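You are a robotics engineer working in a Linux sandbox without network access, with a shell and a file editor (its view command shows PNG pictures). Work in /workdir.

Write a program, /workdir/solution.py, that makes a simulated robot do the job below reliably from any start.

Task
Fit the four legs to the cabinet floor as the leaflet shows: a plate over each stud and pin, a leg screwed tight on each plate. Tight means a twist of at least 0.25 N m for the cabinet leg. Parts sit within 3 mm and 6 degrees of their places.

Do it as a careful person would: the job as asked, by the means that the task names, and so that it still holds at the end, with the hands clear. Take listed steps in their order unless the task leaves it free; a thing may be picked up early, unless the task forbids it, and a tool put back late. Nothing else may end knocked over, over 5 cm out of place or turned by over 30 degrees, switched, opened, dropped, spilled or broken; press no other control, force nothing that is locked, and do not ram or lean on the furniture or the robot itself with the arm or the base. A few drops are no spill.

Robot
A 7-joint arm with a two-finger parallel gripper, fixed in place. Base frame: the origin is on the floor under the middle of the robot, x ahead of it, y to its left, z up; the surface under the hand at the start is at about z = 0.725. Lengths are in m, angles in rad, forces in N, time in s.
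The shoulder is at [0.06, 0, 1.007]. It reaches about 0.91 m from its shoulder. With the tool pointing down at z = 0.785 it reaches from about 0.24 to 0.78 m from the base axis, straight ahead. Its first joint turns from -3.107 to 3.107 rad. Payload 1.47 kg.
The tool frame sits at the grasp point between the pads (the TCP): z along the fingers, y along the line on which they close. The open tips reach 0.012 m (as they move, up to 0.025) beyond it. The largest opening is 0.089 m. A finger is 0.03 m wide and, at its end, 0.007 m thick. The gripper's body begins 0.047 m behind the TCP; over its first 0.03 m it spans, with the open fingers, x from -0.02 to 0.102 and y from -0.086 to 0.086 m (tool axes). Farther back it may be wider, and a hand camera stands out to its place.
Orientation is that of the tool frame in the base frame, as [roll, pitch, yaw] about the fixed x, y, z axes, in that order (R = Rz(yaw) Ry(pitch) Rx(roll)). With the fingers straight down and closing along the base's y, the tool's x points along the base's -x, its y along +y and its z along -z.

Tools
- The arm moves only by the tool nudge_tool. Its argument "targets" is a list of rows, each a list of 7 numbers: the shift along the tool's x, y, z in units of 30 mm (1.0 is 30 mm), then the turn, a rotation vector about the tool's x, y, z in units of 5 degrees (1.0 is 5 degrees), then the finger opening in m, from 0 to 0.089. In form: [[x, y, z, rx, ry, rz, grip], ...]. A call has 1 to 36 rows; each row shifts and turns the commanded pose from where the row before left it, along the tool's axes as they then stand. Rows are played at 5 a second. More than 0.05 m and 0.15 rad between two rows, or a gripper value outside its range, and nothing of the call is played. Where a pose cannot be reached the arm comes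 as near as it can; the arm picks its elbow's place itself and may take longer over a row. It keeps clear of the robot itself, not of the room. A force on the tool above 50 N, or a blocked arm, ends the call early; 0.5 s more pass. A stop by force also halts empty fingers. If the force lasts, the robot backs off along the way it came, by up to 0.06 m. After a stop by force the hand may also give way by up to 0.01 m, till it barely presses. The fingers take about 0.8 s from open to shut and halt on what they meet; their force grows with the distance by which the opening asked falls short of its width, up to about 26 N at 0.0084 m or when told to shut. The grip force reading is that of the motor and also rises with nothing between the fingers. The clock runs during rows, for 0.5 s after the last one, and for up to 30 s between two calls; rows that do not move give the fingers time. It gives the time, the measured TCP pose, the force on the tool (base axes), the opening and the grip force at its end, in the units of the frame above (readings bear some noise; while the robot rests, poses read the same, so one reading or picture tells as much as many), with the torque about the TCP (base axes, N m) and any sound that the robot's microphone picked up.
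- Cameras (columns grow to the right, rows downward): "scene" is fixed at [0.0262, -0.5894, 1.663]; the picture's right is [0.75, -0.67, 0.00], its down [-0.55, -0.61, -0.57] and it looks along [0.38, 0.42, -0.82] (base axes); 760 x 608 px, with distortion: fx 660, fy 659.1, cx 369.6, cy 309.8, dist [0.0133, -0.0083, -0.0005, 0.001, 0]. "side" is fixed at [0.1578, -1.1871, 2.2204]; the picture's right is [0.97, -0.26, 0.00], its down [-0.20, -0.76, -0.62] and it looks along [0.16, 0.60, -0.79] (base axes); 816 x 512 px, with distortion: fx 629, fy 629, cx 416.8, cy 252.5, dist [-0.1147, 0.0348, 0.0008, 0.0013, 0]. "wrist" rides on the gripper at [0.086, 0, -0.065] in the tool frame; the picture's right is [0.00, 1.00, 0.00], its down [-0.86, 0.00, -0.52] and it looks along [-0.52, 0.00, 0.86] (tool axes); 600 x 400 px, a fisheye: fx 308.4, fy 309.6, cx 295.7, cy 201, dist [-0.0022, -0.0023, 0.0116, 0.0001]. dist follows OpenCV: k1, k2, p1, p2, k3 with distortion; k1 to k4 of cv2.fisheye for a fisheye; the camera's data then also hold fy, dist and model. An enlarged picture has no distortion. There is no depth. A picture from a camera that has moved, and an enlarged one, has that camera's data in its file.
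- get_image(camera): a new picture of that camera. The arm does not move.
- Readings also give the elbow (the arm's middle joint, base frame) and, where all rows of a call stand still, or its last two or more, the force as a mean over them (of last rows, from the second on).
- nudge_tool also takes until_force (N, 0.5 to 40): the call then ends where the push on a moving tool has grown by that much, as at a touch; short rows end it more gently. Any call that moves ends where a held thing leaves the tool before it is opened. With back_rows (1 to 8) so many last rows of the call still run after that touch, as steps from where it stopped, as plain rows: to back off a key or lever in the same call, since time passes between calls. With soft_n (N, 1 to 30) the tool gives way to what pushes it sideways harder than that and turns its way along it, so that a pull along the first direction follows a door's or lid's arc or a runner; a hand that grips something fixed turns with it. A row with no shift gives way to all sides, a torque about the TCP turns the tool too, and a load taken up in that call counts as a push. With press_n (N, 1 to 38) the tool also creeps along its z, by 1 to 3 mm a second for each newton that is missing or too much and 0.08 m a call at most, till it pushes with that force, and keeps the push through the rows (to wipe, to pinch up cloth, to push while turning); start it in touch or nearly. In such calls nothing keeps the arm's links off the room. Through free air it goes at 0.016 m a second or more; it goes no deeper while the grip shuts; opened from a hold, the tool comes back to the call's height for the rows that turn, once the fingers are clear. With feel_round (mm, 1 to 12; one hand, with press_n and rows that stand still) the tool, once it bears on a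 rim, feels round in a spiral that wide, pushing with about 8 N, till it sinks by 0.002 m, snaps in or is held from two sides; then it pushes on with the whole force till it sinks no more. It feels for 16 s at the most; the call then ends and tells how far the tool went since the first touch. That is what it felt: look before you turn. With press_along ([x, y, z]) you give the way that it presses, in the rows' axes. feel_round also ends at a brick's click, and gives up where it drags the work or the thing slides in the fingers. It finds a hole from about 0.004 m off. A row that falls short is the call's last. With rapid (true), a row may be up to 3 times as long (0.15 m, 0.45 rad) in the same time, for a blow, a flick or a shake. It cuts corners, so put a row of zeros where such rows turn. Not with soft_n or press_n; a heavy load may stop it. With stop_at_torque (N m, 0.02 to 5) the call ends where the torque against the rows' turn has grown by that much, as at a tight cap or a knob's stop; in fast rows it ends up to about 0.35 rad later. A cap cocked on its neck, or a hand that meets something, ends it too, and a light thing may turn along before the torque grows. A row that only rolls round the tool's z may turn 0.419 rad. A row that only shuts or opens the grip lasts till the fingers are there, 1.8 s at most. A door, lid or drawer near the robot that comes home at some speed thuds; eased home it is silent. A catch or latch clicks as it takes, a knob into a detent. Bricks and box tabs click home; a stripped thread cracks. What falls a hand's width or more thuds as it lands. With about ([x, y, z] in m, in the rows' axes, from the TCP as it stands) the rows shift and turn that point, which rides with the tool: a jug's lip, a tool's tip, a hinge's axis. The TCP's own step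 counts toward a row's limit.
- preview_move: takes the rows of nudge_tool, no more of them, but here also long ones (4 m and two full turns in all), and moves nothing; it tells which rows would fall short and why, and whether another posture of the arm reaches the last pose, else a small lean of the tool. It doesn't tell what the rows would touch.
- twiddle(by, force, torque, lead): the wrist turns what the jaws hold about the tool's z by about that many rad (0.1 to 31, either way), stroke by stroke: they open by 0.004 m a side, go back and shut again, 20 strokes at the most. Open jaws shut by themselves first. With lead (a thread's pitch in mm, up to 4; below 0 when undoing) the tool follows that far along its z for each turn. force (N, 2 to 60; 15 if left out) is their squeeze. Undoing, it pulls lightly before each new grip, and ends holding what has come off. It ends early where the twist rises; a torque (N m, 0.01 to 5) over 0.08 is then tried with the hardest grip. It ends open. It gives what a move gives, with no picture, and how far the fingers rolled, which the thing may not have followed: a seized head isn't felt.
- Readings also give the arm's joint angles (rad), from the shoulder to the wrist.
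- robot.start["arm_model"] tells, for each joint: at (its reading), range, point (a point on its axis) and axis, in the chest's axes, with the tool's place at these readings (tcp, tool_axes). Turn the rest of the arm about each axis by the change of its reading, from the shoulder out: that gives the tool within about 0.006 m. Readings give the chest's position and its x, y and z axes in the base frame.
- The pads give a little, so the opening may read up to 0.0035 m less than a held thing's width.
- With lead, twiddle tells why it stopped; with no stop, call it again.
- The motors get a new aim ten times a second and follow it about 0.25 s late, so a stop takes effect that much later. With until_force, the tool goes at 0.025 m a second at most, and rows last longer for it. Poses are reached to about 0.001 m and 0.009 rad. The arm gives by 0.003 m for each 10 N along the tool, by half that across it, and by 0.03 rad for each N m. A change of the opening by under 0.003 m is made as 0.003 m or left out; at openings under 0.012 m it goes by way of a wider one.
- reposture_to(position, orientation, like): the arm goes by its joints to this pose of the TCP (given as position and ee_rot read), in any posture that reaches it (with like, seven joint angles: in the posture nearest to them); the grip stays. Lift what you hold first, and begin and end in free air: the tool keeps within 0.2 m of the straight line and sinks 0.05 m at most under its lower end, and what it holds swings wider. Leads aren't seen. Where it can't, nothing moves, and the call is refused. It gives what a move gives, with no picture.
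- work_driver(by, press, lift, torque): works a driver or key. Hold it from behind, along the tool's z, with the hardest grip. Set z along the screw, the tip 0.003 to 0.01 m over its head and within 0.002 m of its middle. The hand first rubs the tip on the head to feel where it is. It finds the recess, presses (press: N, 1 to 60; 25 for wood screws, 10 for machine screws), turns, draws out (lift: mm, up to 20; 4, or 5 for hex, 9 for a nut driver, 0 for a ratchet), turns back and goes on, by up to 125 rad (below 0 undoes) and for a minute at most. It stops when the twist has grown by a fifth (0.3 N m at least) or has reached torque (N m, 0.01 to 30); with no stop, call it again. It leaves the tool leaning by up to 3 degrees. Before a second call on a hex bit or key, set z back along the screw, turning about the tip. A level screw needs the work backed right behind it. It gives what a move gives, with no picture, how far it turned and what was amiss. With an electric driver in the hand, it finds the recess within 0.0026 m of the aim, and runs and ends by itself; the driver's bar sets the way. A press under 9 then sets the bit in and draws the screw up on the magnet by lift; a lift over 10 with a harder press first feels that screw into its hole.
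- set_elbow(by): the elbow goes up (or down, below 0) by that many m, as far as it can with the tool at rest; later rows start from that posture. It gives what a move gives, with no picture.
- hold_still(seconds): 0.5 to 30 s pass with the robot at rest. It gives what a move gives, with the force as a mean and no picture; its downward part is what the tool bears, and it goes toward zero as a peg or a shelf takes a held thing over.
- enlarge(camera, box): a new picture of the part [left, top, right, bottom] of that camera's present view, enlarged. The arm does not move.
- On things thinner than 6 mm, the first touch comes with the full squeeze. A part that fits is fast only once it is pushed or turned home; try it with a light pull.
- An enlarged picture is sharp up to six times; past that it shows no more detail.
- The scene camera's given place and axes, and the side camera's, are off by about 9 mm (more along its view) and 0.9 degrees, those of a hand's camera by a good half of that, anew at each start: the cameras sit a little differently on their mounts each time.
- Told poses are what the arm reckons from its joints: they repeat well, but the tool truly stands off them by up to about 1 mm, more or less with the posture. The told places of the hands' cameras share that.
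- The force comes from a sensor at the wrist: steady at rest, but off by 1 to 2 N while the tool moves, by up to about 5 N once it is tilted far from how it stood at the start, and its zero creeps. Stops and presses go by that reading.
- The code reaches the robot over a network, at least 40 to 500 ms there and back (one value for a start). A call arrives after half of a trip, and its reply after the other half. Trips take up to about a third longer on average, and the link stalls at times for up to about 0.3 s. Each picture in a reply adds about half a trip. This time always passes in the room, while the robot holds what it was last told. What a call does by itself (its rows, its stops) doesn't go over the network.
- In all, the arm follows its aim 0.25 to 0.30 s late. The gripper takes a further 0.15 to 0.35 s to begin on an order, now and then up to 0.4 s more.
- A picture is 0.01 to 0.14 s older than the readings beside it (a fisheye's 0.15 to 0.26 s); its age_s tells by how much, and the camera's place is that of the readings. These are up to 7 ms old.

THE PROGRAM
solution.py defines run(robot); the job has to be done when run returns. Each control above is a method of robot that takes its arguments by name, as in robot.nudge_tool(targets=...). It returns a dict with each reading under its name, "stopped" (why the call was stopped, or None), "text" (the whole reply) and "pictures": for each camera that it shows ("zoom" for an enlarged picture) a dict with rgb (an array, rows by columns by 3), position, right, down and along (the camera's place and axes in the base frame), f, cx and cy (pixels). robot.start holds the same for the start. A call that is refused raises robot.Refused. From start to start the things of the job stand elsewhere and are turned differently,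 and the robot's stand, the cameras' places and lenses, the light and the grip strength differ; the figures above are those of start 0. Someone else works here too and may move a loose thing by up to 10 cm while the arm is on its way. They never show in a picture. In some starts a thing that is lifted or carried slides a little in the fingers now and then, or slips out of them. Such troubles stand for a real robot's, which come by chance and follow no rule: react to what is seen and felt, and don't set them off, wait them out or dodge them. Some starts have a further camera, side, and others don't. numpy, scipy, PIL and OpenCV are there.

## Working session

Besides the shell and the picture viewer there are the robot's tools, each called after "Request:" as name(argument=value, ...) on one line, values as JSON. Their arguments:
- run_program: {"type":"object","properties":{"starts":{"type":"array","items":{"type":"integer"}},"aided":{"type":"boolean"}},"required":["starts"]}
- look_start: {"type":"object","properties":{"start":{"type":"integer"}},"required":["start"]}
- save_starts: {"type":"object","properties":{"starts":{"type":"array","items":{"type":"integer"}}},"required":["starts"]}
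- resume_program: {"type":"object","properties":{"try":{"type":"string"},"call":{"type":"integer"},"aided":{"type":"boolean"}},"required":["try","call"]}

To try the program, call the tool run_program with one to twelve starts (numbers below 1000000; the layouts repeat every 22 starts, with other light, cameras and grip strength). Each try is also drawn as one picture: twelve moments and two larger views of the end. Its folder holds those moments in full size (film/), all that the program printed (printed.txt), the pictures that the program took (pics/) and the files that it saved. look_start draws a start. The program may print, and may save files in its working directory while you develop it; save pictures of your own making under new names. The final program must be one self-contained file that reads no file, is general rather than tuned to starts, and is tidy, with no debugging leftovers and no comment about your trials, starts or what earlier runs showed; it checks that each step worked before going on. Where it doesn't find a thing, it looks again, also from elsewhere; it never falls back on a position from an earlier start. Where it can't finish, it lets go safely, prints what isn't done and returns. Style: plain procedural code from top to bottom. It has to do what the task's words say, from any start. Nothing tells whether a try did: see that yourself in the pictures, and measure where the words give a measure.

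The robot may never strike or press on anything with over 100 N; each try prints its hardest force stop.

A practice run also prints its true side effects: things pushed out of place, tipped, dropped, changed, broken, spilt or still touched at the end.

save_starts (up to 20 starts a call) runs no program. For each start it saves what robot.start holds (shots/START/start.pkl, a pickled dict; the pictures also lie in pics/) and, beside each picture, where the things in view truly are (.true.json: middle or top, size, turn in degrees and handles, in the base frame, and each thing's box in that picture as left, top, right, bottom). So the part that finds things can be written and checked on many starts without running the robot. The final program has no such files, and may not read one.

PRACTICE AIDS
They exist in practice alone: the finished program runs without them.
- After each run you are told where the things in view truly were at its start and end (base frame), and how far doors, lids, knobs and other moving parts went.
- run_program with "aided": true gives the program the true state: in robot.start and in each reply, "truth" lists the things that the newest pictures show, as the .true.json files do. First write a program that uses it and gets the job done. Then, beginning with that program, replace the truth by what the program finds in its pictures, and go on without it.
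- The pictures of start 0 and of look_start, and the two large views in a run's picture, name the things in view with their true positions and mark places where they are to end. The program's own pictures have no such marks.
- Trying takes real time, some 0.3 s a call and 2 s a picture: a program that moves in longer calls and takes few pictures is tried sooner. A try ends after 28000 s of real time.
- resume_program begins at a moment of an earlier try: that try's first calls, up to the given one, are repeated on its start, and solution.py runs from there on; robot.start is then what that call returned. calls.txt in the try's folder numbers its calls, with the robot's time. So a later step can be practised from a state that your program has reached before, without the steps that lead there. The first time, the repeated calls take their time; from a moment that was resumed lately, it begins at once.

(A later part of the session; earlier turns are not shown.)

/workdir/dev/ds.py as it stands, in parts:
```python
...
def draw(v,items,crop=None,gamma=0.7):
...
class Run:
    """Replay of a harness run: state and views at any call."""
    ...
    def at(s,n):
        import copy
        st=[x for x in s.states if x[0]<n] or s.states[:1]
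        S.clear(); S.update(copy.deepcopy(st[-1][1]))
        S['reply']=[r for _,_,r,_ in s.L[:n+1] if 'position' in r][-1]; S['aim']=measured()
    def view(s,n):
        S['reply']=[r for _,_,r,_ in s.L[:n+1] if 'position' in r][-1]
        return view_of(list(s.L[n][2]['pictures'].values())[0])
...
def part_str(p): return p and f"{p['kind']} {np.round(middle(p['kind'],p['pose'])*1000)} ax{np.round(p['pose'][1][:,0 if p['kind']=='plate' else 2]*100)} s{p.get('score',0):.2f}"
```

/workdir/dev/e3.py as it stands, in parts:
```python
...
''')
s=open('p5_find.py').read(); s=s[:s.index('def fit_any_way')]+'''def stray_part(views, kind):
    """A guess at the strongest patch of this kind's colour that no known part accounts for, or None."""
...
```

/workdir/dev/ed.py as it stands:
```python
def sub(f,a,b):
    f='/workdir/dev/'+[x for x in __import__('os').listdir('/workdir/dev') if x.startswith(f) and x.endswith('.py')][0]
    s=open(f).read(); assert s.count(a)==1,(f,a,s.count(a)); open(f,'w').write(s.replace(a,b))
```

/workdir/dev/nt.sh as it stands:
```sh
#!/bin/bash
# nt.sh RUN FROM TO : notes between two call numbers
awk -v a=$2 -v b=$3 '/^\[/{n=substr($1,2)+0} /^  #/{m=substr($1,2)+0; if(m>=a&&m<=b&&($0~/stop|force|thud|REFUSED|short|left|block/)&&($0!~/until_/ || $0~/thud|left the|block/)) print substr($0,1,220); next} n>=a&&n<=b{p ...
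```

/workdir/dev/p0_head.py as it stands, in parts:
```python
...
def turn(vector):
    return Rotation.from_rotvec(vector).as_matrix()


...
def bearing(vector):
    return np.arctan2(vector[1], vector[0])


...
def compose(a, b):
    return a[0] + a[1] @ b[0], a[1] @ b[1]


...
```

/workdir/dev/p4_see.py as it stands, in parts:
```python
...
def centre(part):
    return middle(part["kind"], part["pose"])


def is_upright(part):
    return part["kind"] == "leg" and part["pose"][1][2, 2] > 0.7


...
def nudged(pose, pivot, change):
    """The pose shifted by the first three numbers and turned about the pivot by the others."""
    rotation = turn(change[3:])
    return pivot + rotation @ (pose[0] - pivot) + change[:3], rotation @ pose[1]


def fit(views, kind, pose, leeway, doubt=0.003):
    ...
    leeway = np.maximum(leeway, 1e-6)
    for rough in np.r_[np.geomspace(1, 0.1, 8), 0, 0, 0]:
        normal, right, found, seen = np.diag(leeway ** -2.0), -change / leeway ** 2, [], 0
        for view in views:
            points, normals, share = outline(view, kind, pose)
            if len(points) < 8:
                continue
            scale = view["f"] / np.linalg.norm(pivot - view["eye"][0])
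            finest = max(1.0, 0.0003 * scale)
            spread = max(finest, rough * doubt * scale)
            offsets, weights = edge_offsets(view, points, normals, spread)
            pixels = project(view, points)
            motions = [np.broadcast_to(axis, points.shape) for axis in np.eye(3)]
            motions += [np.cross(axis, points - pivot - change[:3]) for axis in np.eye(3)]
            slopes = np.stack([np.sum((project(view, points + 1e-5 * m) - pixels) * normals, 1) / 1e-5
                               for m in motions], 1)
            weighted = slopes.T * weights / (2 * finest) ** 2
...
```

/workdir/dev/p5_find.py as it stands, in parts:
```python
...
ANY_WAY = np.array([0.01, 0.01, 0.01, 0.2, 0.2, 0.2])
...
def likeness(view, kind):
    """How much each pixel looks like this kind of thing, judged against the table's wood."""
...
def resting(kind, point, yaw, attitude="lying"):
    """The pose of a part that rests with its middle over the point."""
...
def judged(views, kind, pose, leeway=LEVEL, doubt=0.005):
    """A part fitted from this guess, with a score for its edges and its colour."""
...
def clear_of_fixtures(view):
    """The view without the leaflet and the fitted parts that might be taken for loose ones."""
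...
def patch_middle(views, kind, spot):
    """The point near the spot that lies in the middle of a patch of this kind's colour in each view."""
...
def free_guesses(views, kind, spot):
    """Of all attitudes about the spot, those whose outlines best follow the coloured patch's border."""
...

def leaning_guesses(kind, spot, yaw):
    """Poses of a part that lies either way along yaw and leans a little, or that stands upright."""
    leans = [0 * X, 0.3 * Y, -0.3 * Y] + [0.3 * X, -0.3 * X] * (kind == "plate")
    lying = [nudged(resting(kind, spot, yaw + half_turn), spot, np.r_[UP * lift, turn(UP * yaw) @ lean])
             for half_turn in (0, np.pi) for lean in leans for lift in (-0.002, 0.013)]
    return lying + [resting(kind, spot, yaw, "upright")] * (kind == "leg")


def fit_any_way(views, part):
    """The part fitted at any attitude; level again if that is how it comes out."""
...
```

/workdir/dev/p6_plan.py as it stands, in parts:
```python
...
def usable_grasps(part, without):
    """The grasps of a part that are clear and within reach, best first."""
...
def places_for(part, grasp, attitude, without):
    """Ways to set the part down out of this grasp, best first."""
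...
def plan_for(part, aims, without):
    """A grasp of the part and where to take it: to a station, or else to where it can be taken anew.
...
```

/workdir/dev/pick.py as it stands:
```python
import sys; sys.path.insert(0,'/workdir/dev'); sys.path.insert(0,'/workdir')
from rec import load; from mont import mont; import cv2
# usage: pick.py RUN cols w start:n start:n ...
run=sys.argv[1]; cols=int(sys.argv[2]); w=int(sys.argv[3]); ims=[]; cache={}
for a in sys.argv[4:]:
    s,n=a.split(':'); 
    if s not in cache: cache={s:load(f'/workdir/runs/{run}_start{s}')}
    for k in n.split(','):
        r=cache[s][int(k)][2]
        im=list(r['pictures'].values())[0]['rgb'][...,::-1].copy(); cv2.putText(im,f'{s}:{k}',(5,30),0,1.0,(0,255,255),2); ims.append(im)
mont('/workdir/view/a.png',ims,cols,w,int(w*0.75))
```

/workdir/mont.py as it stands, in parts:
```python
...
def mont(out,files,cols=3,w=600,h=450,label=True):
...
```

```bash
cd /workdir/dev; export OMP_NUM_THREADS=1 OPENBLAS_NUM_THREADS=1 PYTHONPATH=/workdir/dev:$PYTHONPATH; cat > /tmp/q.py <<'E'
from ds import *
R=Run('017_start40'); R.at(700)
for x in S['loose']:
    if x['kind']=='plate':
      for P in (x['pose'],compose(x['pose'],(UP*0.012,turn(X*np.pi)))):
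        y=dict(x,pose=P)
        G=usable_grasps(y,x); print(len(G))
        for g in G[:6]: print(g['width'],g['opening'],g['tool'][1][:,2],g['tool'][1][:,1],g['hold'][1][:,2],round(g['cost'],1), len(places_for(y,g,'lying',x)))
        print(plan_for(y,('station','lying'),x) is not None)
E
python /tmp/q.py; python pick.py 017 2 500 40:651,650 2>&1 | tail -2; grep -n "enlarge" ../runs/017_start40/notes.txt | awk -F'#' '{print $2}' | awk '$1>630&&$1<660{print $1}'
```

```text
5
0.085 0.089 [-0.7483  0.1548 -0.6451] [-0.0243  0.9653  0.26  ] [ 0.      0.6691 -0.7431] 3.8 7
0.085 0.089 [-0.6218  0.189  -0.76  ] [-0.0243  0.9653  0.26  ] [ 0.      0.788  -0.6157] 3.9 0
0.084 0.089 [-0.6166 -0.0149 -0.7871] [-0.0256  0.9997  0.0012] [ 0.204   0.7612 -0.6157] 4.3 0
0.084 0.089 [-0.7439 -0.0183 -0.6681] [-0.0256  0.9997  0.0012] [ 0.1732  0.6463 -0.7431] 4.3 0
0.084 0.089 [-0.6166 -0.0149 -0.7871] [-0.0256  0.9997  0.0012] [ 0.204   0.7612 -0.6157] 4.7 0
True
5
0.085 0.089 [ 0.6091  0.2205 -0.7618] [-0.0243  0.9653  0.26  ] [-0.     -0.788  -0.6157] 4.1 140
0.085 0.089 [ 0.6091  0.2205 -0.7618] [ 0.0243 -0.9653 -0.26  ] [-0.     -0.788  -0.6157] 4.6 0
0.085 0.089 [ 0.6091  0.2205 -0.7618] [-0.0243  0.9653  0.26  ] [-0.     -0.788  -0.6157] 4.8 136
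0.085 0.089 [ 0.6091  0.2205 -0.7618] [ 0.0243 -0.9653 -0.26  ] [-0.     -0.788  -0.6157] 4.9 0
0.084 0.089 [ 0.7419  0.0198 -0.6702] [ 0.0256 -0.9997 -0.0012] [ 0.1732 -0.6463 -0.7431] 4.9 0
True
       ~~~~~~~~~~~~~~~~~~~~~~~~~~~~^^^
IndexError: list index out of range
649
652
```

```bash
cd /workdir/dev; cat pick.py; ./nt.sh 017_start23 45 180 | grep -v "^ leg\|> get_clear\|> take" | cut -c1-150; cat t_close3.py
```

```text
import sys; sys.path.insert(0,'/workdir/dev'); sys.path.insert(0,'/workdir')
from rec import load; from mont import mont; import cv2
# usage: pick.py RUN cols w start:n start:n ...
run=sys.argv[1]; cols=int(sys.argv[2]); w=int(sys.argv[3]); ims=[]; cache={}
for a in sys.argv[4:]:
    s,n=a.split(':'); 
    if s not in cache: cache={s:load(f'/workdir/runs/{run}_start{s}')}
    for k in n.split(','):
        r=cache[s][int(k)][2]
        im=list(r['pictures'].values())[0]['rgb'][...,::-1].copy(); cv2.putText(im,f'{s}:{k}',(5,30),0,1.0,(0,255,255),2); ims.append(im)
mont('/workdir/view/a.png',ims,cols,w,int(w*0.75))
[60 131s] look_closer plate [464.4 185.1 749. ] ax[ 3.3 99.9 0. ] s0.56 False z[ 0. -0. 100.]
[60 131s] survey panel [506.2 -24.6 743. ] rv[ 0. -0. 89.2] leaflet [715. 125. 725.] rv[ 0. 0. -13.8]
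 plate [ 394.6 -334.8 731. ] ax[-31.5 94.9 0. ] s0.86
 plate [ 630.6 -400.7 731. ] ax[ 78.9 -61.5 0. ] s0.73
 plate [571.5 290.8 731. ] ax[-11.3 99.4 -0. ] s0.72
 plate [464.4 185.1 749. ] ax[ 3.3 99.9 0. ] s0.56
[60 131s] next_move plate [464.4 185.1 749. ] ax[ 3.3 99.9 0. ] s0.56 -> lying [477.8 282.9 725. ] costs 1.8 0.7 w0.085 o0.089 z[ -0. 0. -100.]
[62 136s] look_at_part None found 0.36
[62 136s] PRINT Trouble: a plate isn't where it was.
[77 169s] look_closer plate [464.3 184.9 749. ] ax[ 4.1 99.9 0. ] s0.56 False z[ 0. -0. 100.]
[77 169s] survey panel [506.1 -24.8 743. ] rv[ 0. -0. 89.2] leaflet [715. 125. 725.] rv[ 0. 0. -13.8]
 plate [ 394.6 -334.9 731. ] ax[-31.4 95. -0. ] s0.86
 plate [571.5 290.6 731. ] ax[-11.3 99.4 -0. ] s0.72
 plate [ 630.4 -400.6 731. ] ax[ 78.8 -61.5 0. ] s0.71
 plate [464.3 184.9 749. ] ax[ 4.1 99.9 0. ] s0.56
[77 169s] next_move plate [464.3 184.9 749. ] ax[ 4.1 99.9 0. ] s0.56 -> lying [477.8 282.6 725. ] costs 1.8 0.7 w0.085 o0.089 z[ -0. 0. -100.]
[79 174s] look_at_part None found 0.40
[79 174s] PRINT Trouble: a plate isn't where it was.
[95 207s] look_closer plate [464.3 185.1 749. ] ax[ 3.4 99.9 0. ] s0.57 False z[ 0. -0. 100.]
[95 207s] survey panel [506. -24.7 743. ] rv[ 0. -0. 89.2] leaflet [715. 127.5 725. ] rv[ 0. 0. -13.8]
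 plate [ 394.5 -335.1 731. ] ax[-31.6 94.9 -0. ] s0.85
 plate [ 630.7 -400.8 731. ] ax[ 78.5 -61.9 0. ] s0.73
 plate [571.4 290.6 731. ] ax[-11.4 99.3 -0. ] s0.72
 plate [464.3 185.1 749. ] ax[ 3.4 99.9 0. ] s0.57
[95 207s] next_move plate [464.3 185.1 749. ] ax[ 3.4 99.9 0. ] s0.57 -> lying [447.7 282.8 725. ] costs 2.0 0.8 w0.085 o0.089 z[ -0. 0. -100.]
[97 212s] look_at_part None found 0.37
[97 212s] PRINT Trouble: a plate isn't where it was.
[112 242s] look_closer plate [464.6 184.9 749. ] ax[ 2.7 100. 0. ] s0.56 False z[ 0. -0. 100.]
[112 242s] survey panel [506.2 -24.8 743. ] rv[ 0. -0. 89.2] leaflet [715. 125. 725.] rv[ 0. 0. -13.8]
 plate [ 394.4 -334.8 731. ] ax[-31.2 95. -0. ] s0.84
 plate [571.6 290.1 731. ] ax[-11. 99.4 -0. ] s0.72
 plate [ 630.4 -400.8 731. ] ax[ 78.4 -62.1 0. ] s0.71
 plate [464.6 184.9 749. ] ax[ 2.7 100. 0. ] s0.56
[112 243s] next_move plate [571.6 290.1 731. ] ax[-11. 99.4 -0. ] s0.72 -> station 1 [580.9 164.1 743. ] costs 0.6 1.1 w0.054 o0.078 z[ 0. -0. -100.]
[114 248s] look_at_part plate [571.7 288.6 731. ] ax[-10.5 99.4 -0. ] s0.73 found 0.80
[116 250s] feel_to left 0.3 xy [-0.3 0. ] F[-0.2, -0.3, 0.2]
[117 251s] feel_to left 0.2 xy [-0.1 0.6] F[-0.4, -0.3, 0.0]
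[119 254s] > mount
[121 257s] see_seat [579.1 163. 743. ] rv[ 0. -0. 88.6] {'plate': (0.8), 'station': (0.7)}
[123 259s] look_in_hand True [-0.5 0.2 25.8] x[-100. 1. -0.8] z[ 0.9 1.1 -100. ] found 0.86
[127 264s] PRINT Trouble: practice drop.
[145 303s] look_closer plate [465.4 183.4 759.8] ax[ -1.4 99. -13.7] s0.48 True z[50.1 12.6 85.6]
[145 303s] survey panel [506.1 -24.7 743. ] rv[ 0. -0. 89.2] leaflet [715. 125. 725.] rv[ 0. 0. -13.8]
 plate [ 394.4 -334.9 731. ] ax[-31.4 94.9 -0. ] s0.85
 plate [543.9 179.2 749. ] ax[16.1 98.7 -0. ] s0.74
 plate [ 630.9 -400.9 731. ] ax[ 78.4 -62.1 -0. ] s0.72
 plate [465.4 183.4 759.8] ax[ -1.4 99. -13.7] s0.48
[145 304s] next_move plate [465.4 183.4 759.8] ax[ -1.4 99. -13.7] s0.48 -> lying [480.9 273.4 725. ] costs 1.7 0.9 w0.054 o0.078 z[ -9.1 46.1 -88.3]
[147 308s] look_at_part plate [464.8 184.2 759.8] ax[ -1.1 99. -13.7] s0.81 found 0.86
[149 310s] feel_to left 0.3 xy [-0. 0.7] F[-0.2, -0.2, -0.1]
[150 312s] feel_to left 0.2 xy [0.2 0.8] F[-0.2, -0.4, -0.2]
 #151 nudge_t target=2 t=382.0 p=[0.475, 0.1673, 0.7847] F=[0.6, -0.8, 0.4] o=0.0139 q=[0.2, 0.3, 0.1, 2.3, 0.8, 0.7, -1.3] stopped in row 2: the held
[152 315s] PRINT Trouble: the fingers missed the plate.
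[167 348s] look_closer plate [471.1 206.2 749. ] ax[36.8 93. -0. ] s0.52 True z[ 0. 0. 100.]
[167 348s] survey panel [506.1 -24.4 743. ] rv[ 0. -0. 89.3] leaflet [715. 125. 725.] rv[ 0. 0. -13.8]
 plate [ 394.4 -334.8 731. ] ax[-31.1 95. -0. ] s0.85
 plate [543.6 179.6 749. ] ax[16.5 98.6 -0. ] s0.76
 plate [ 630.9 -400.8 731. ] ax[ 78.3 -62.2 0. ] s0.73
 plate [471.1 206.2 749. ] ax[36.8 93. -0. ] s0.52
[167 349s] next_move plate [543.6 179.6 749. ] ax[16.5 98.6 -0. ] s0.76 -> lying [527. 81.8 743. ] costs 0.9 0.7 w0.054 o0.078 z[ -0. -0. -100.]
[169 353s] look_at_part plate [543.2 179.3 749. ] ax[16.1 98.7 0. ] s0.70 found 0.78
[171 355s] feel_to left -0.4 xy [-0. -0.5] F[-0.3, -0.2, 0.3]
[172 355s] feel_to left 0.0 xy [ 0.2 -0.4] F[-0.2, -0.3, 0.0]
[174 360s] > set_down
[176 367s] look_in_hand True [ 4. 0.4 25.5] x[ 95.1 -30.9 0.8] z[ 0.9 0.3 -100. ] found 0.38
 #178 nudge_t target=11,until_=6 t=451.5 p=[0.5296, 0.0783, 0.7884] F=[-0.2, 0.1, 0.2] o=0.0348 q=[0.1, 0.3, 0.1, 2.2, -0.0, 0.6, -2.1] stopped in row
[178 372s] PRINT Trouble: a plate slipped out of the fingers.
from ds import *
from t_close import cases
import t_close; 
seen=set()
for R,name,n,kind,spot,ax,s,ids in cases(sys.argv[1:]):
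    key=(name,kind,tuple((spot/0.02).round()))
    if key in seen or len(ids)<2: continue
    seen.add(key); R.at(n); S['loose']=[]; V=[clear_of_fixtures(R.view(i)) for i in ids]
    T=[t for t in (R.L[ids[-1]][2].get('truth') or []) if kind in t['name'].split()[-1]]
    t=min(T,key=lambda t:gap(t['centre'],spot)); tc=np.array(t['centre']); t0=time.time(); k=0 if kind=='plate' else 2
    b=fit_any_way(V,dict(kind=kind,pose=resting(kind,spot+np.array([0.015,-0.015,0.01]),0.0)))
    print(name[-2:],n,kind[0],t['tilt'],((centre(b)-tc)*1000).round(),round(np.degrees(np.arccos(min(1,ax@b['pose'][1][:,k])))),round(np.degrees(np.arccos(b['pose'][1][2,2]))),round(b['score'],2),f'{time.time()-t0:.0f}s',end=' | ',flush=True)
```

```bash
cd /workdir/dev; export OMP_NUM_THREADS=1 OPENBLAS_NUM_THREADS=1 PYTHONPATH=/workdir/dev:$PYTHONPATH; cat > /tmp/q.py <<'E'
from ds import *
R=Run('017_start23'); R.at(146); true=[p for p in S['loose'] if p['kind']=='plate' and abs(centre(p)[2]-0.7598)<0.001][0]
ims=[]
for n in (60,145):
    ids=[i for i in range(n-8,n+1) if R.L[i][0]=='enlarge'][-2:]; R.at(n+1)
    V=[clear_of_fixtures(R.view(i)) for i in ids]
    for v in V:
        j=judged([v],'plate',true['pose'],ANY_WAY,0.003); print(n,part_str(j),fit([v],'plate',true['pose'],ANY_WAY,0.003)[1])
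        ims.append(draw(v,[('plate',j['pose'])])); ims.append(cv2.cvtColor((likeness(v,'plate')*255).astype(np.uint8),cv2.COLOR_GRAY2BGR))
    print(part_str(judged(V,'plate',true['pose'],ANY_WAY,0.003)), part_str(fit_any_way(V,dict(kind='plate',pose=resting('plate',centre(true),1.57)))))
mont('/workdir/view/a.png',ims,4,400,400)
E
python /tmp/q.py
```

```text
60 plate [465. 183. 759.] ax[ -1.  99. -13.] s0.75 0.8084090074189123
60 plate [466. 184. 759.] ax[ -1.  99. -13.] s0.67 0.7446740161331479
plate [465. 183. 761.] ax[ -1.  99. -14.] s0.62 plate [464. 183. 757.] ax[  2. 100.  -8.] s0.31
145 plate [465. 182. 758.] ax[ -1.  99. -13.] s0.74 0.8034136436917514
145 plate [465. 184. 758.] ax[ -1.  99. -13.] s0.68 0.7507593686785505
plate [465. 183. 760.] ax[ -1.  99. -14.] s0.48 plate [465. 183. 760.] ax[ -1.  99. -14.] s0.48
```

View /workdir/view/a.png

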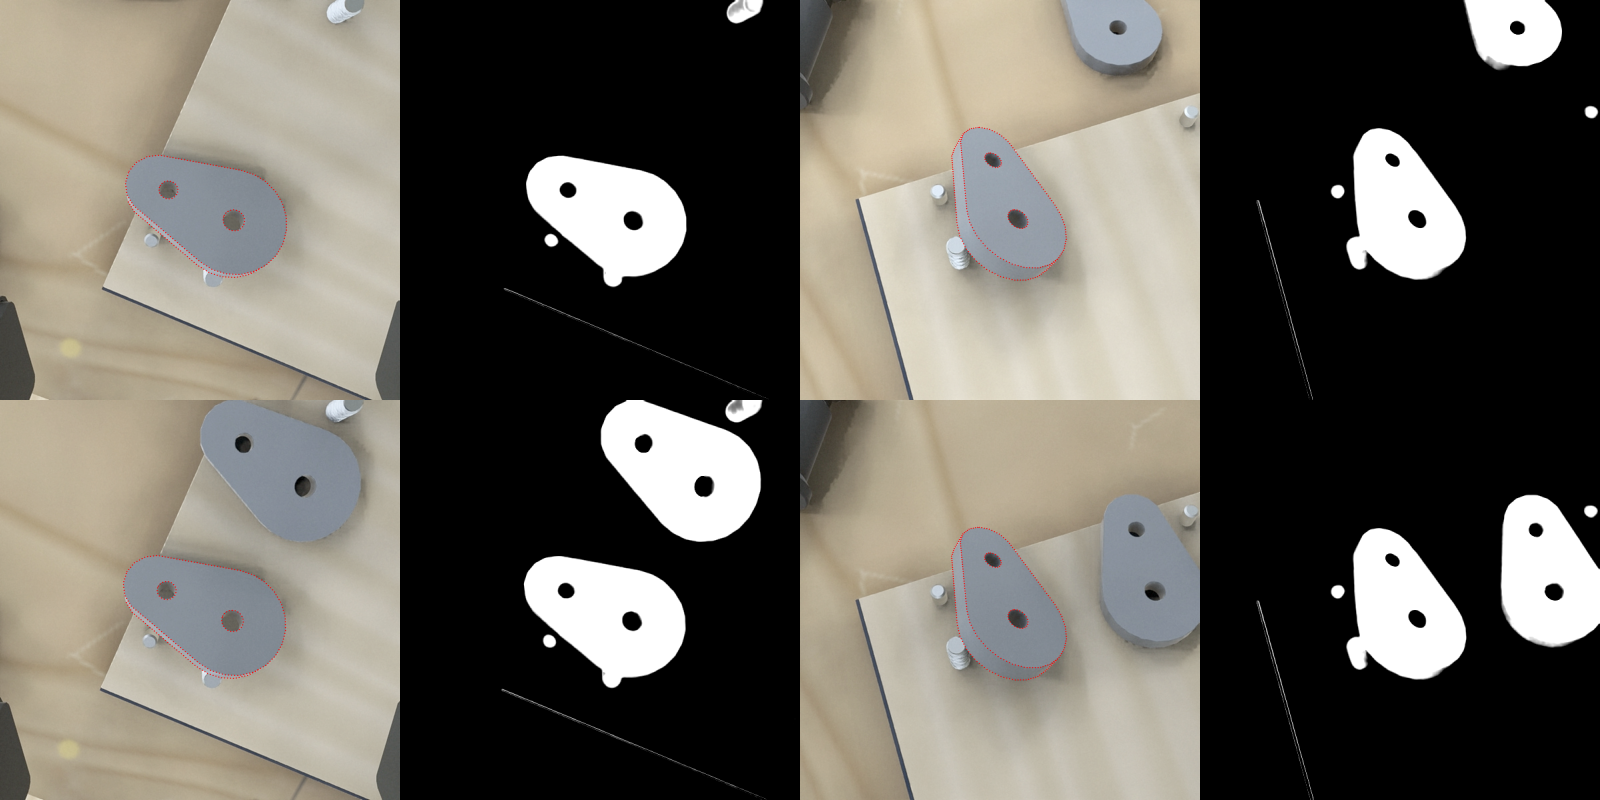

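```bash
cd /workdir/dev; export OMP_NUM_THREADS=1 OPENBLAS_NUM_THREADS=1 PYTHONPATH=/workdir/dev:$PYTHONPATH; cat t_close.py | head -30; cat > t_close4.py <<'E'
from ds import *
import re,ds
tol=float(sys.argv[1])
src=open('p4_see.py').read().replace('finest = max(1.0, 0.0003 * scale)',f'finest = max(1.0, (0.0003 if len(views) == 1 else {tol}) * scale)')
exec(src,ds.__dict__)
seen=set(); out=[]
for name in sys.argv[2:]:
    R=Run(name)
    for m in re.finditer(r'^\[(\d+) \d+s\] look_closer (\w+) \[([^\]]*)\]',R.notes,re.M):
        n,kind,spot=int(m[1]),m[2],np.array(m[3].split(),float)/1000
        ids=[i for i in range(n-7,n+1) if R.L[i][0]=='enlarge'][-2:]
        key=(name,kind,tuple((spot/0.01).round()))
        if key in seen or len(ids)<2: continue
        seen.add(key); R.at(n); S['loose']=[]; V=[clear_of_fixtures(R.view(i)) for i in ids]
        T=[t for t in (R.L[ids[-1]][2].get('truth') or []) if kind in t['name'].split()[-1]]
        if not T: continue
        t=min(T,key=lambda t:gap(t['centre'],spot)); tc=np.array(t['centre'])
        b=ds.fit_any_way(V,dict(kind=kind,pose=resting(kind,spot+np.array([0.008,-0.008,0.01]),0.0)))
        k=0 if kind=='plate' else 2
        print(name[-2:],n,kind[0],'tilt',t['tilt'],'d',round(1000*np.linalg.norm(centre(b)-tc)),'ang',round(np.degrees(np.arccos(b['pose'][1][2,2]))),'s',round(b['score'],2),flush=True)
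E
(python t_close4.py 0.0003 017_start23 017_start40 017_start25 016_start18 016_start31 > /tmp/a.txt 2>&1 &) ; timeout 560 python t_close4.py 0.0009 017_start23 017_start40 017_start25 016_start18 016_start31 > /tmp/b.txt 2>&1; sleep 5; paste /tmp/a.txt <(cut -d' ' -f6- /tmp/b.txt)
```

```text
from ds import *
import re
def rough_poses(views, kind, spot, count):
    images=[cv2.GaussianBlur(np.where(view["free"],likeness(view,kind),0.4).astype(np.float32),(0,0),view["f"]*0.006) for view in views]
    def alike(points):
        return np.prod([sample(image,project(view,points)) for view,image in zip(views,images)],0)
    span=np.arange(-0.06,0.061,0.004)
    for _ in range(2):
        points=spot+grid(span,span,span).reshape(len(span),-1,3)
        weight=alike(points)**4*(np.linalg.norm(points-spot,axis=2)<0.065)+1e-9
        spot=np.average(points.reshape(-1,3),0,weight.ravel())
    attitudes=Rotation.random(3000,random_state=0).as_matrix()
    body=(part_points(kind)-MIDDLE[kind])*0.92
    score=alike(spot+body@attitudes.transpose(0,2,1)).mean(1)
    return [(spot-attitudes[i]@MIDDLE[kind],attitudes[i]) for i in np.argsort(-score)[:count]],spot
def cases(names):
    for name in names:
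        R=Run(name)
        for m in re.finditer(r'\[(\d+) \d+s\] look_closer (\w+) \[(.*?)\] ax\[(.*?)\] s([\d.]+)',R.notes):
            n=int(m.group(1)); ids=[i for i in range(n-7,n+1) if R.L[i][0]=='enlarge'][-2:]
            yield R,name,n,m.group(2),np.array(m.group(3).split(),float)/1000,np.array(m.group(4).split(),float)/100,float(m.group(5)),ids
if __name__=='__main__':
  seen=set()
  for R,name,n,kind,spot,ax,s,ids in cases(sys.argv[1:]):
    key=(name,kind,tuple((spot/0.02).round()))
    if key in seen or len(ids)<2: continue
    seen.add(key); R.at(n); S['loose']=[]; V=[clear_of_fixtures(R.view(i)) for i in ids]
    T=[t for t in (R.L[ids[-1]][2].get('truth') or []) if kind in t['name'].split()[-1]]
    t=min(T,key=lambda t:gap(t['centre'],spot)) if T else None
    t0=time.time(); G,c=rough_poses(V,kind,spot+np.array([0.015,-0.015,0.01]),16)
23 60 p tilt 31 d 3 ang 16 s 0.31	d 4 ang 14 s 0.55
23 77 p tilt 31 d 4 ang 16 s 0.27	d 4 ang 15 s 0.51
23 145 p tilt 31 d 2 ang 31 s 0.48	d 2 ang 31 s 0.7
23 167 p tilt 0 d 1 ang 0 s 0.52	d 1 ang 5 s 0.73
/workdir/dev/t_close4.py:20: RuntimeWarning: invalid value encountered in arccos	d 1 ang 0 s 0.68
  print(name[-2:],n,kind[0],'tilt',t['tilt'],'d',round(1000*np.linalg.norm(centre(b)-tc)),'ang',round(np.degrees(np.arccos(b['pose'][1][2,2]))),'s',round(b['score'],2),flush=True)	d 4 ang 8 s 0.59
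Traceback (most recent call last):	d 15 ang 0 s 0.16
  File "/workdir/dev/t_close4.py", line 20, in <module>	d 21 ang 7 s 0.17
    print(name[-2:],n,kind[0],'tilt',t['tilt'],'d',round(1000*np.linalg.norm(centre(b)-tc)),'ang',round(np.degrees(np.arccos(b['pose'][1][2,2]))),'s',round(b['score'],2),flush=True)	d 22 ang 5 s 0.15
ValueError: cannot convert float NaN to integer	d 2 ang 6 s 0.64
	d 1 ang 0 s 0.73
	d 1 ang 88 s 0.74
	d 1 ang 88 s 0.83
	d 1 ang 88 s 0.8
	d 1 ang 88 s 0.75
	d 1 ang 0 s 0.76
	d 2 ang 59 s 0.83
	d 1 ang 0 s 0.73
	d 1 ang 22 s 0.87
	d 2 ang 90 s 0.51
	d 1 ang 0 s 0.78
	d 1 ang 88 s 0.75
	d 1 ang 88 s 0.71
	d 1 ang 88 s 0.75
	d 1 ang 88 s 0.73
	d 1 ang 88 s 0.61
	d 1 ang 88 s 0.52
	d 5 ang 14 s 0.51
	d 3 ang 28 s 0.64
	d 5 ang 9 s 0.61
	d 3 ang 0 s 0.65
	d 29 ang 7 s 0.17
	d 36 ang 3 s 0.18
	d 1 ang 88 s 0.8
	d 0 ang 88 s 0.79
	d 1 ang 88 s 0.83
	d 1 ang 88 s 0.84
	d 1 ang 14 s 0.79
	d 2 ang 0 s 0.23
	d 2 ang 11 s 0.8
	d 1 ang 88 s 0.66
```

```bash
cd /workdir/dev; export OMP_NUM_THREADS=1 OPENBLAS_NUM_THREADS=1 PYTHONPATH=/workdir/dev:$PYTHONPATH; cat /tmp/b.txt | awk '$NF<0.62' ; cat > /tmp/q.py <<'E'
from ds import *
ims=[]
for line in open('/tmp/b.txt'):
    w=line.split()
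    if float(w[-1])>0.3: continue
    name={'23':'017_start23','40':'017_start40','25':'017_start25','18':'016_start18','31':'016_start31'}[w[0]]
    if not ims or name!=last: R=Run(name); last=name
    n=int(w[1]); ids=[i for i in range(n-7,n+1) if R.L[i][0]=='enlarge'][-2:]; R.at(n)
    for i in ids:
        v=clear_of_fixtures(R.view(i)); im=draw(v,[]); im=(im*(0.6+0.4*cv2.resize(v['free'],im.shape[1::-1])[...,None])).astype(np.uint8); cv2.putText(im,f'{w[0]}:{n}',(5,60),0,2.0,(0,255,255),3); ims.append(im)
mont('/workdir/view/a.png',ims,4,340,340)
E
python /tmp/q.py
```

```text
23 60 p tilt 31 d 4 ang 14 s 0.55
23 77 p tilt 31 d 4 ang 15 s 0.51
23 431 p tilt 25 d 4 ang 8 s 0.59
23 483 p tilt 0 d 15 ang 0 s 0.16
23 487 p tilt 35 d 21 ang 7 s 0.17
23 492 p tilt 35 d 22 ang 5 s 0.15
23 661 p tilt 25 d 3 ang 8 s 0.6
40 433 p tilt 90 d 2 ang 90 s 0.51
40 815 l tilt 88 d 1 ang 88 s 0.61
40 823 l tilt 88 d 1 ang 88 s 0.52
25 105 p tilt 30 d 5 ang 14 s 0.51
25 285 p tilt 26 d 5 ang 9 s 0.61
25 418 p tilt 0 d 29 ang 7 s 0.17
25 423 p tilt 0 d 36 ang 3 s 0.18
31 126 p tilt 0 d 2 ang 0 s 0.23
```

View /workdir/view/a.png

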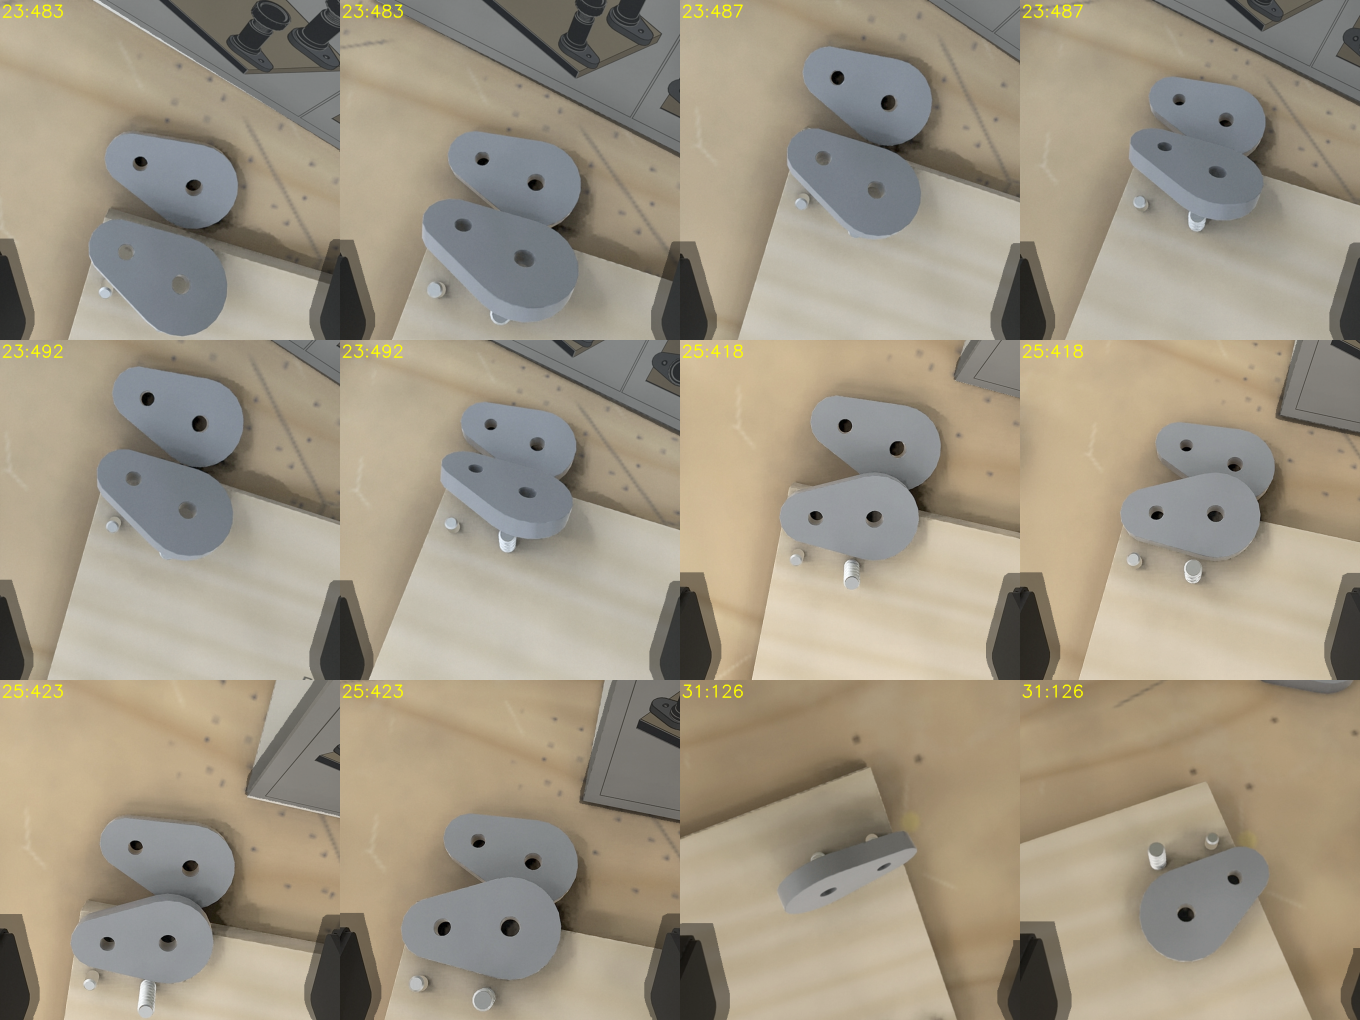

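```bash
cd /workdir/dev; export OMP_NUM_THREADS=1 OPENBLAS_NUM_THREADS=1 PYTHONPATH=/workdir/dev:$PYTHONPATH; cat > /tmp/e.py <<'E'
from ed import sub
s=open('p5_find.py').read()
a=s.index('def leaning_guesses(')
s=s[:a]+'''def yaw_of(part):
    return bearing(part["pose"][1][:, 0 if part["kind"] == "plate" else 2])


def leaning_guesses(part):
    """Poses in which the part lies either way round where it is and leans, or stands upright."""
    kind, spot, yaw = part["kind"], centre(part), yaw_of(part)
    leans = [0 * X, 0.3 * Y, -0.3 * Y] + [roll * X for roll in (-0.55, -0.25, 0.25, 0.55)] * (kind == "plate")
    lying = [nudged(resting(kind, spot, yaw + half_turn), spot, np.r_[UP * lift, turn(UP * yaw) @ lean])
             for half_turn in (0, np.pi) for lean in leans for lift in (-0.002, 0.013)]
    return lying + [resting(kind, spot, yaw, "upright")] * (kind == "leg")


def fit_any_way(views, part):
    """The part fitted at any attitude; level again if that is how it comes out."""
    def improved(best, guesses, doubt):
        fits = [judged(views, kind, pose, ANY_WAY, doubt) for pose in guesses]
        return max([best] + fits, key=lambda seen: seen["score"])

    kind = part["kind"]
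    guesses = leaning_guesses(part) + free_guesses(views, kind, patch_middle(views, kind, centre(part)))
    best = improved(dict(part, score=0.0), [part["pose"]] + guesses, 0.008)
    best = improved(best, leaning_guesses(best), 0.005)
    best = improved(best, [best["pose"]], 0.003)
    level = resting(kind, centre(best), yaw_of(best), "upright" if is_upright(best) else "lying")
    if np.linalg.norm(level[0] - best["pose"][0]) < 0.003 and level[1][:, 2] @ best["pose"][1][:, 2] > 0.997:
        return judged(views, kind, level, doubt=0.002)
    return best
'''
open('p5_find.py','w').write(s)
s=open('t_close4.py').read()
s=s.replace(r"""look_closer (\w+) \[([^\]]*)\]'""",r"""look_closer (\w+) \[([^\]]*)\] ax\[([^\]]*)\]'""").replace("spot+np.array([0.008,-0.008,0.01]),0.0)))","spot+np.array([0.004,-0.004,0.01]),bearing(np.array(m[4].split(),float)))))").replace("np.arccos(b['pose'][1][2,2])","np.arccos(min(1,b['pose'][1][2,2]))").replace("seen.add(key);","seen.add(key); t0=time.process_time();").replace(",flush=True",",f'{time.process_time()-t0:.0f}s',flush=True").replace("if key in seen or","if key in seen or kind=='leg' and n%3 or")
open('t_close4.py','w').write(s)
E
python /tmp/e.py; (timeout 570 python t_close4.py 0.0003 017_start23 017_start40 017_start25 016_start18 016_start31 > /tmp/a.txt 2>&1 &) ; timeout 560 python t_close4.py 0.0007 017_start23 017_start40 017_start25 016_start18 016_start31 > /tmp/b.txt 2>&1; sleep 8; paste /tmp/a.txt <(cut -d' ' -f6- /tmp/b.txt)
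```

```text
23 60 p tilt 31 d 3 ang 16 s 0.31 4s	d 3 ang 15 s 0.49 3s
23 77 p tilt 31 d 4 ang 16 s 0.27 3s	d 4 ang 15 s 0.44 4s
23 145 p tilt 31 d 2 ang 31 s 0.48 4s	d 2 ang 31 s 0.66 3s
23 167 p tilt 0 d 1 ang 0 s 0.52 3s	d 1 ang 0 s 0.67 3s
23 328 p tilt 0 d 1 ang 0 s 0.47 4s	d 1 ang 0 s 0.64 4s
23 431 p tilt 25 d 1 ang 25 s 0.7 4s	d 1 ang 25 s 0.79 4s
23 483 p tilt 0 d 0 ang 0 s 0.5 4s	d 0 ang 0 s 0.58 3s
23 487 p tilt 35 d 1 ang 35 s 0.5 4s	d 1 ang 35 s 0.61 3s
23 492 p tilt 35 d 21 ang 12 s 0.09 3s	d 15 ang 6 s 0.15 3s
23 661 p tilt 25 d 4 ang 10 s 0.38 3s	d 4 ang 9 s 0.55 3s
23 737 p tilt 20 d 2 ang 20 s 0.66 3s	d 2 ang 20 s 0.79 3s
23 760 p tilt 0 d 1 ang 0 s 0.47 3s	d 1 ang 0 s 0.67 3s
23 804 l tilt 88 d 1 ang 88 s 0.59 4s	d 1 ang 88 s 0.76 4s
23 825 l tilt 88 d 2 ang 88 s 0.59 4s	d 1 ang 88 s 0.72 4s
23 879 l tilt 88 d 1 ang 88 s 0.47 4s	d 1 ang 88 s 0.66 4s
23 903 l tilt 88 d 1 ang 88 s 0.68 4s	d 1 ang 88 s 0.8 5s
40 137 p tilt 0 d 1 ang 0 s 0.56 4s	d 1 ang 0 s 0.72 4s
40 271 p tilt 59 d 2 ang 59 s 0.7 4s	d 2 ang 59 s 0.81 4s
40 317 p tilt 0 d 1 ang 0 s 0.61 3s	d 1 ang 0 s 0.7 3s
40 367 p tilt 22 d 1 ang 22 s 0.79 3s	d 1 ang 22 s 0.86 3s
40 433 p tilt 90 d 2 ang 90 s 0.42 3s	d 2 ang 90 s 0.5 3s
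40 549 p tilt 0 d 1 ang 0 s 0.59 3s	d 1 ang 0 s 0.75 3s
40 762 l tilt 87 d 1 ang 88 s 0.55 4s	d 1 ang 88 s 0.68 4s
40 771 l tilt 88 d 2 ang 88 s 0.46 4s	d 1 ang 88 s 0.67 4s
40 819 l tilt 88 d 1 ang 88 s 0.69 4s	d 1 ang 88 s 0.8 4s
40 873 l tilt 88 d 1 ang 88 s 0.58 4s	d 1 ang 88 s 0.73 4s
40 930 l tilt 88 d 3 ang 89 s 0.41 4s	d 2 ang 89 s 0.67 4s
25 105 p tilt 30 d 6 ang 15 s 0.35 3s	d 5 ang 15 s 0.46 3s
25 183 p tilt 27 d 3 ang 27 s 0.43 4s	d 3 ang 27 s 0.58 3s
25 285 p tilt 26 d 5 ang 11 s 0.42 4s	d 5 ang 10 s 0.56 3s
25 348 p tilt 0 d 3 ang 0 s 0.42 4s	d 3 ang 0 s 0.58 3s
25 418 p tilt 0 d 3 ang 0 s 0.36 4s	d 3 ang 0 s 0.45 4s
25 423 p tilt 0 d 2 ang 0 s 0.27 3s	d 2 ang 0 s 0.42 4s
18 270 l tilt 88 d 1 ang 88 s 0.69 4s	d 1 ang 88 s 0.82 4s
18 277 p tilt 14 d 1 ang 14 s 0.61 4s	d 1 ang 14 s 0.75 4s
18 345 l tilt 88 d 1 ang 88 s 0.67 4s	d 1 ang 88 s 0.8 5s
18 351 l tilt 88 d 1 ang 88 s 0.61 4s	d 0 ang 88 s 0.77 4s
18 459 l tilt 88 d 1 ang 88 s 0.68 4s	d 1 ang 88 s 0.81 5s
31 126 p tilt 0 d 2 ang 0 s 0.18 4s	d 2 ang 0 s 0.22 4s
31 293 p tilt 12 d 2 ang 11 s 0.65 4s	d 2 ang 11 s 0.78 3s
```

```bash
cd /workdir/dev; export OMP_NUM_THREADS=1 OPENBLAS_NUM_THREADS=1 PYTHONPATH=/workdir/dev:$PYTHONPATH; cat > /tmp/e.py <<'E'
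from ed import sub
sub('p5','''    best = improved(best, [best["pose"]], 0.003)
''','''    for _ in range(2):
        top = centre(best) + 0.006 * best["pose"][1][:, 2]
        tips = [0.25 * sign * axis for sign in (-1, 1) for axis in best["pose"][1].T[:2]] + [0 * X]
        best = improved(best, [nudged(best["pose"], top, np.r_[0 * X, tip]) for tip in tips], 0.002)
''')
s=open('t_close4.py').read().replace("kind=='leg' and n%3","kind=='leg' and n%9"); open('t_close4.py','w').write(s)
E
python /tmp/e.py; (timeout 570 python t_close4.py 0.0003 017_start23 017_start25 > /tmp/a.txt 2>&1 &) ; timeout 560 python t_close4.py 0.0006 017_start23 017_start25 > /tmp/b.txt 2>&1; sleep 4; paste /tmp/a.txt <(cut -d' ' -f6- /tmp/b.txt)
```

```text
23 60 p tilt 31 d 1 ang 32 s 0.62 4s	d 1 ang 32 s 0.71 7s
23 77 p tilt 31 d 1 ang 31 s 0.56 4s	d 1 ang 31 s 0.68 5s
23 145 p tilt 31 d 2 ang 31 s 0.48 4s	d 2 ang 31 s 0.63 4s
23 167 p tilt 0 d 1 ang 0 s 0.52 4s	d 1 ang 0 s 0.64 5s
23 328 p tilt 0 d 1 ang 0 s 0.47 4s	d 1 ang 0 s 0.61 5s
23 431 p tilt 25 d 1 ang 25 s 0.7 4s	d 1 ang 25 s 0.78 4s
23 483 p tilt 0 d 0 ang 0 s 0.5 5s	d 0 ang 0 s 0.56 5s
23 487 p tilt 35 d 1 ang 35 s 0.5 4s	d 1 ang 35 s 0.6 5s
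23 492 p tilt 35 d 23 ang 7 s 0.1 4s	d 15 ang 4 s 0.14 4s
23 661 p tilt 25 d 4 ang 10 s 0.39 4s	d 4 ang 10 s 0.5 4s
23 737 p tilt 20 d 2 ang 20 s 0.66 4s	d 2 ang 20 s 0.77 4s
23 760 p tilt 0 d 1 ang 0 s 0.47 4s	d 1 ang 0 s 0.63 4s
23 927 l tilt 88 d 2 ang 88 s 0.57 5s	d 1 ang 88 s 0.69 5s
25 105 p tilt 30 d 6 ang 15 s 0.35 4s	d 5 ang 14 s 0.44 4s
25 183 p tilt 27 d 3 ang 27 s 0.43 5s	d 3 ang 27 s 0.55 4s
25 285 p tilt 26 d 5 ang 11 s 0.42 5s	d 5 ang 10 s 0.52 4s
25 348 p tilt 0 d 3 ang 0 s 0.42 4s	d 3 ang 0 s 0.53 4s
25 418 p tilt 0 d 3 ang 0 s 0.36 4s	d 3 ang 0 s 0.43 4s
25 423 p tilt 0 d 2 ang 0 s 0.27 4s	d 2 ang 0 s 0.38 4s
```

```bash
cd /workdir/dev; export OMP_NUM_THREADS=1 OPENBLAS_NUM_THREADS=1 PYTHONPATH=/workdir/dev:$PYTHONPATH; cat > /tmp/q.py <<'E'
from ds import *
import re
ims=[]; rng=np.random.default_rng(0)
for name,n in (('017_start23',661),('017_start25',105),('017_start25',285)):
    R=Run(name); m=re.search(rf'^\[({n}) \d+s\] look_closer (\w+) \[([^\]]*)\] ax\[([^\]]*)\]',R.notes,re.M); spot=np.array(m[3].split(),float)/1000
    ids=[i for i in range(n-7,n+1) if R.L[i][0]=='enlarge'][-2:]; R.at(n); V=[clear_of_fixtures(R.view(i)) for i in ids]
    b=fit_any_way(V,dict(kind='plate',pose=resting('plate',spot,bearing(np.array(m[4].split(),float)))))
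    F=[judged(V,'plate',nudged(b['pose'],centre(b),np.r_[rng.normal(size=3)*0.003,rng.normal(size=2)*0.25,0]),ANY_WAY,0.002) for _ in range(150)]
    F.sort(key=lambda f:-f['score']); c=F[0]
    print(part_str(b),b['pose'][1][:,2],'|',part_str(c),c['pose'][1][:,2],sum(f['score']>c['score']-0.03 for f in F))
    for p in b,c:
        for v in V: ims.append(draw(v,[('plate',p['pose'])],60))
mont('/workdir/view/a.png',ims,4,380,330)
E
python /tmp/q.py
```

```text
plate [643. 180. 736.] ax[28. 96. -6.] s0.39 [0.1792 0.0091 0.9838] | plate [643. 180. 742.] ax[ 25.  96. -11.] s0.55 [ 0.4414 -0.0089  0.8973] 35
plate [553. 209. 754.] ax[-22.  97.  -8.] s0.35 [0.2303 0.1296 0.9644] | plate [554. 208. 761.] ax[-24.  96. -13.] s0.44 [0.4567 0.2346 0.8581] 30
plate [593. 189. 736.] ax[12. 99. -6.] s0.42 [0.1927 0.0353 0.9806] | plate [594. 189. 740.] ax[  9.  99. -12.] s0.50 [0.436  0.0647 0.8976] 22
```

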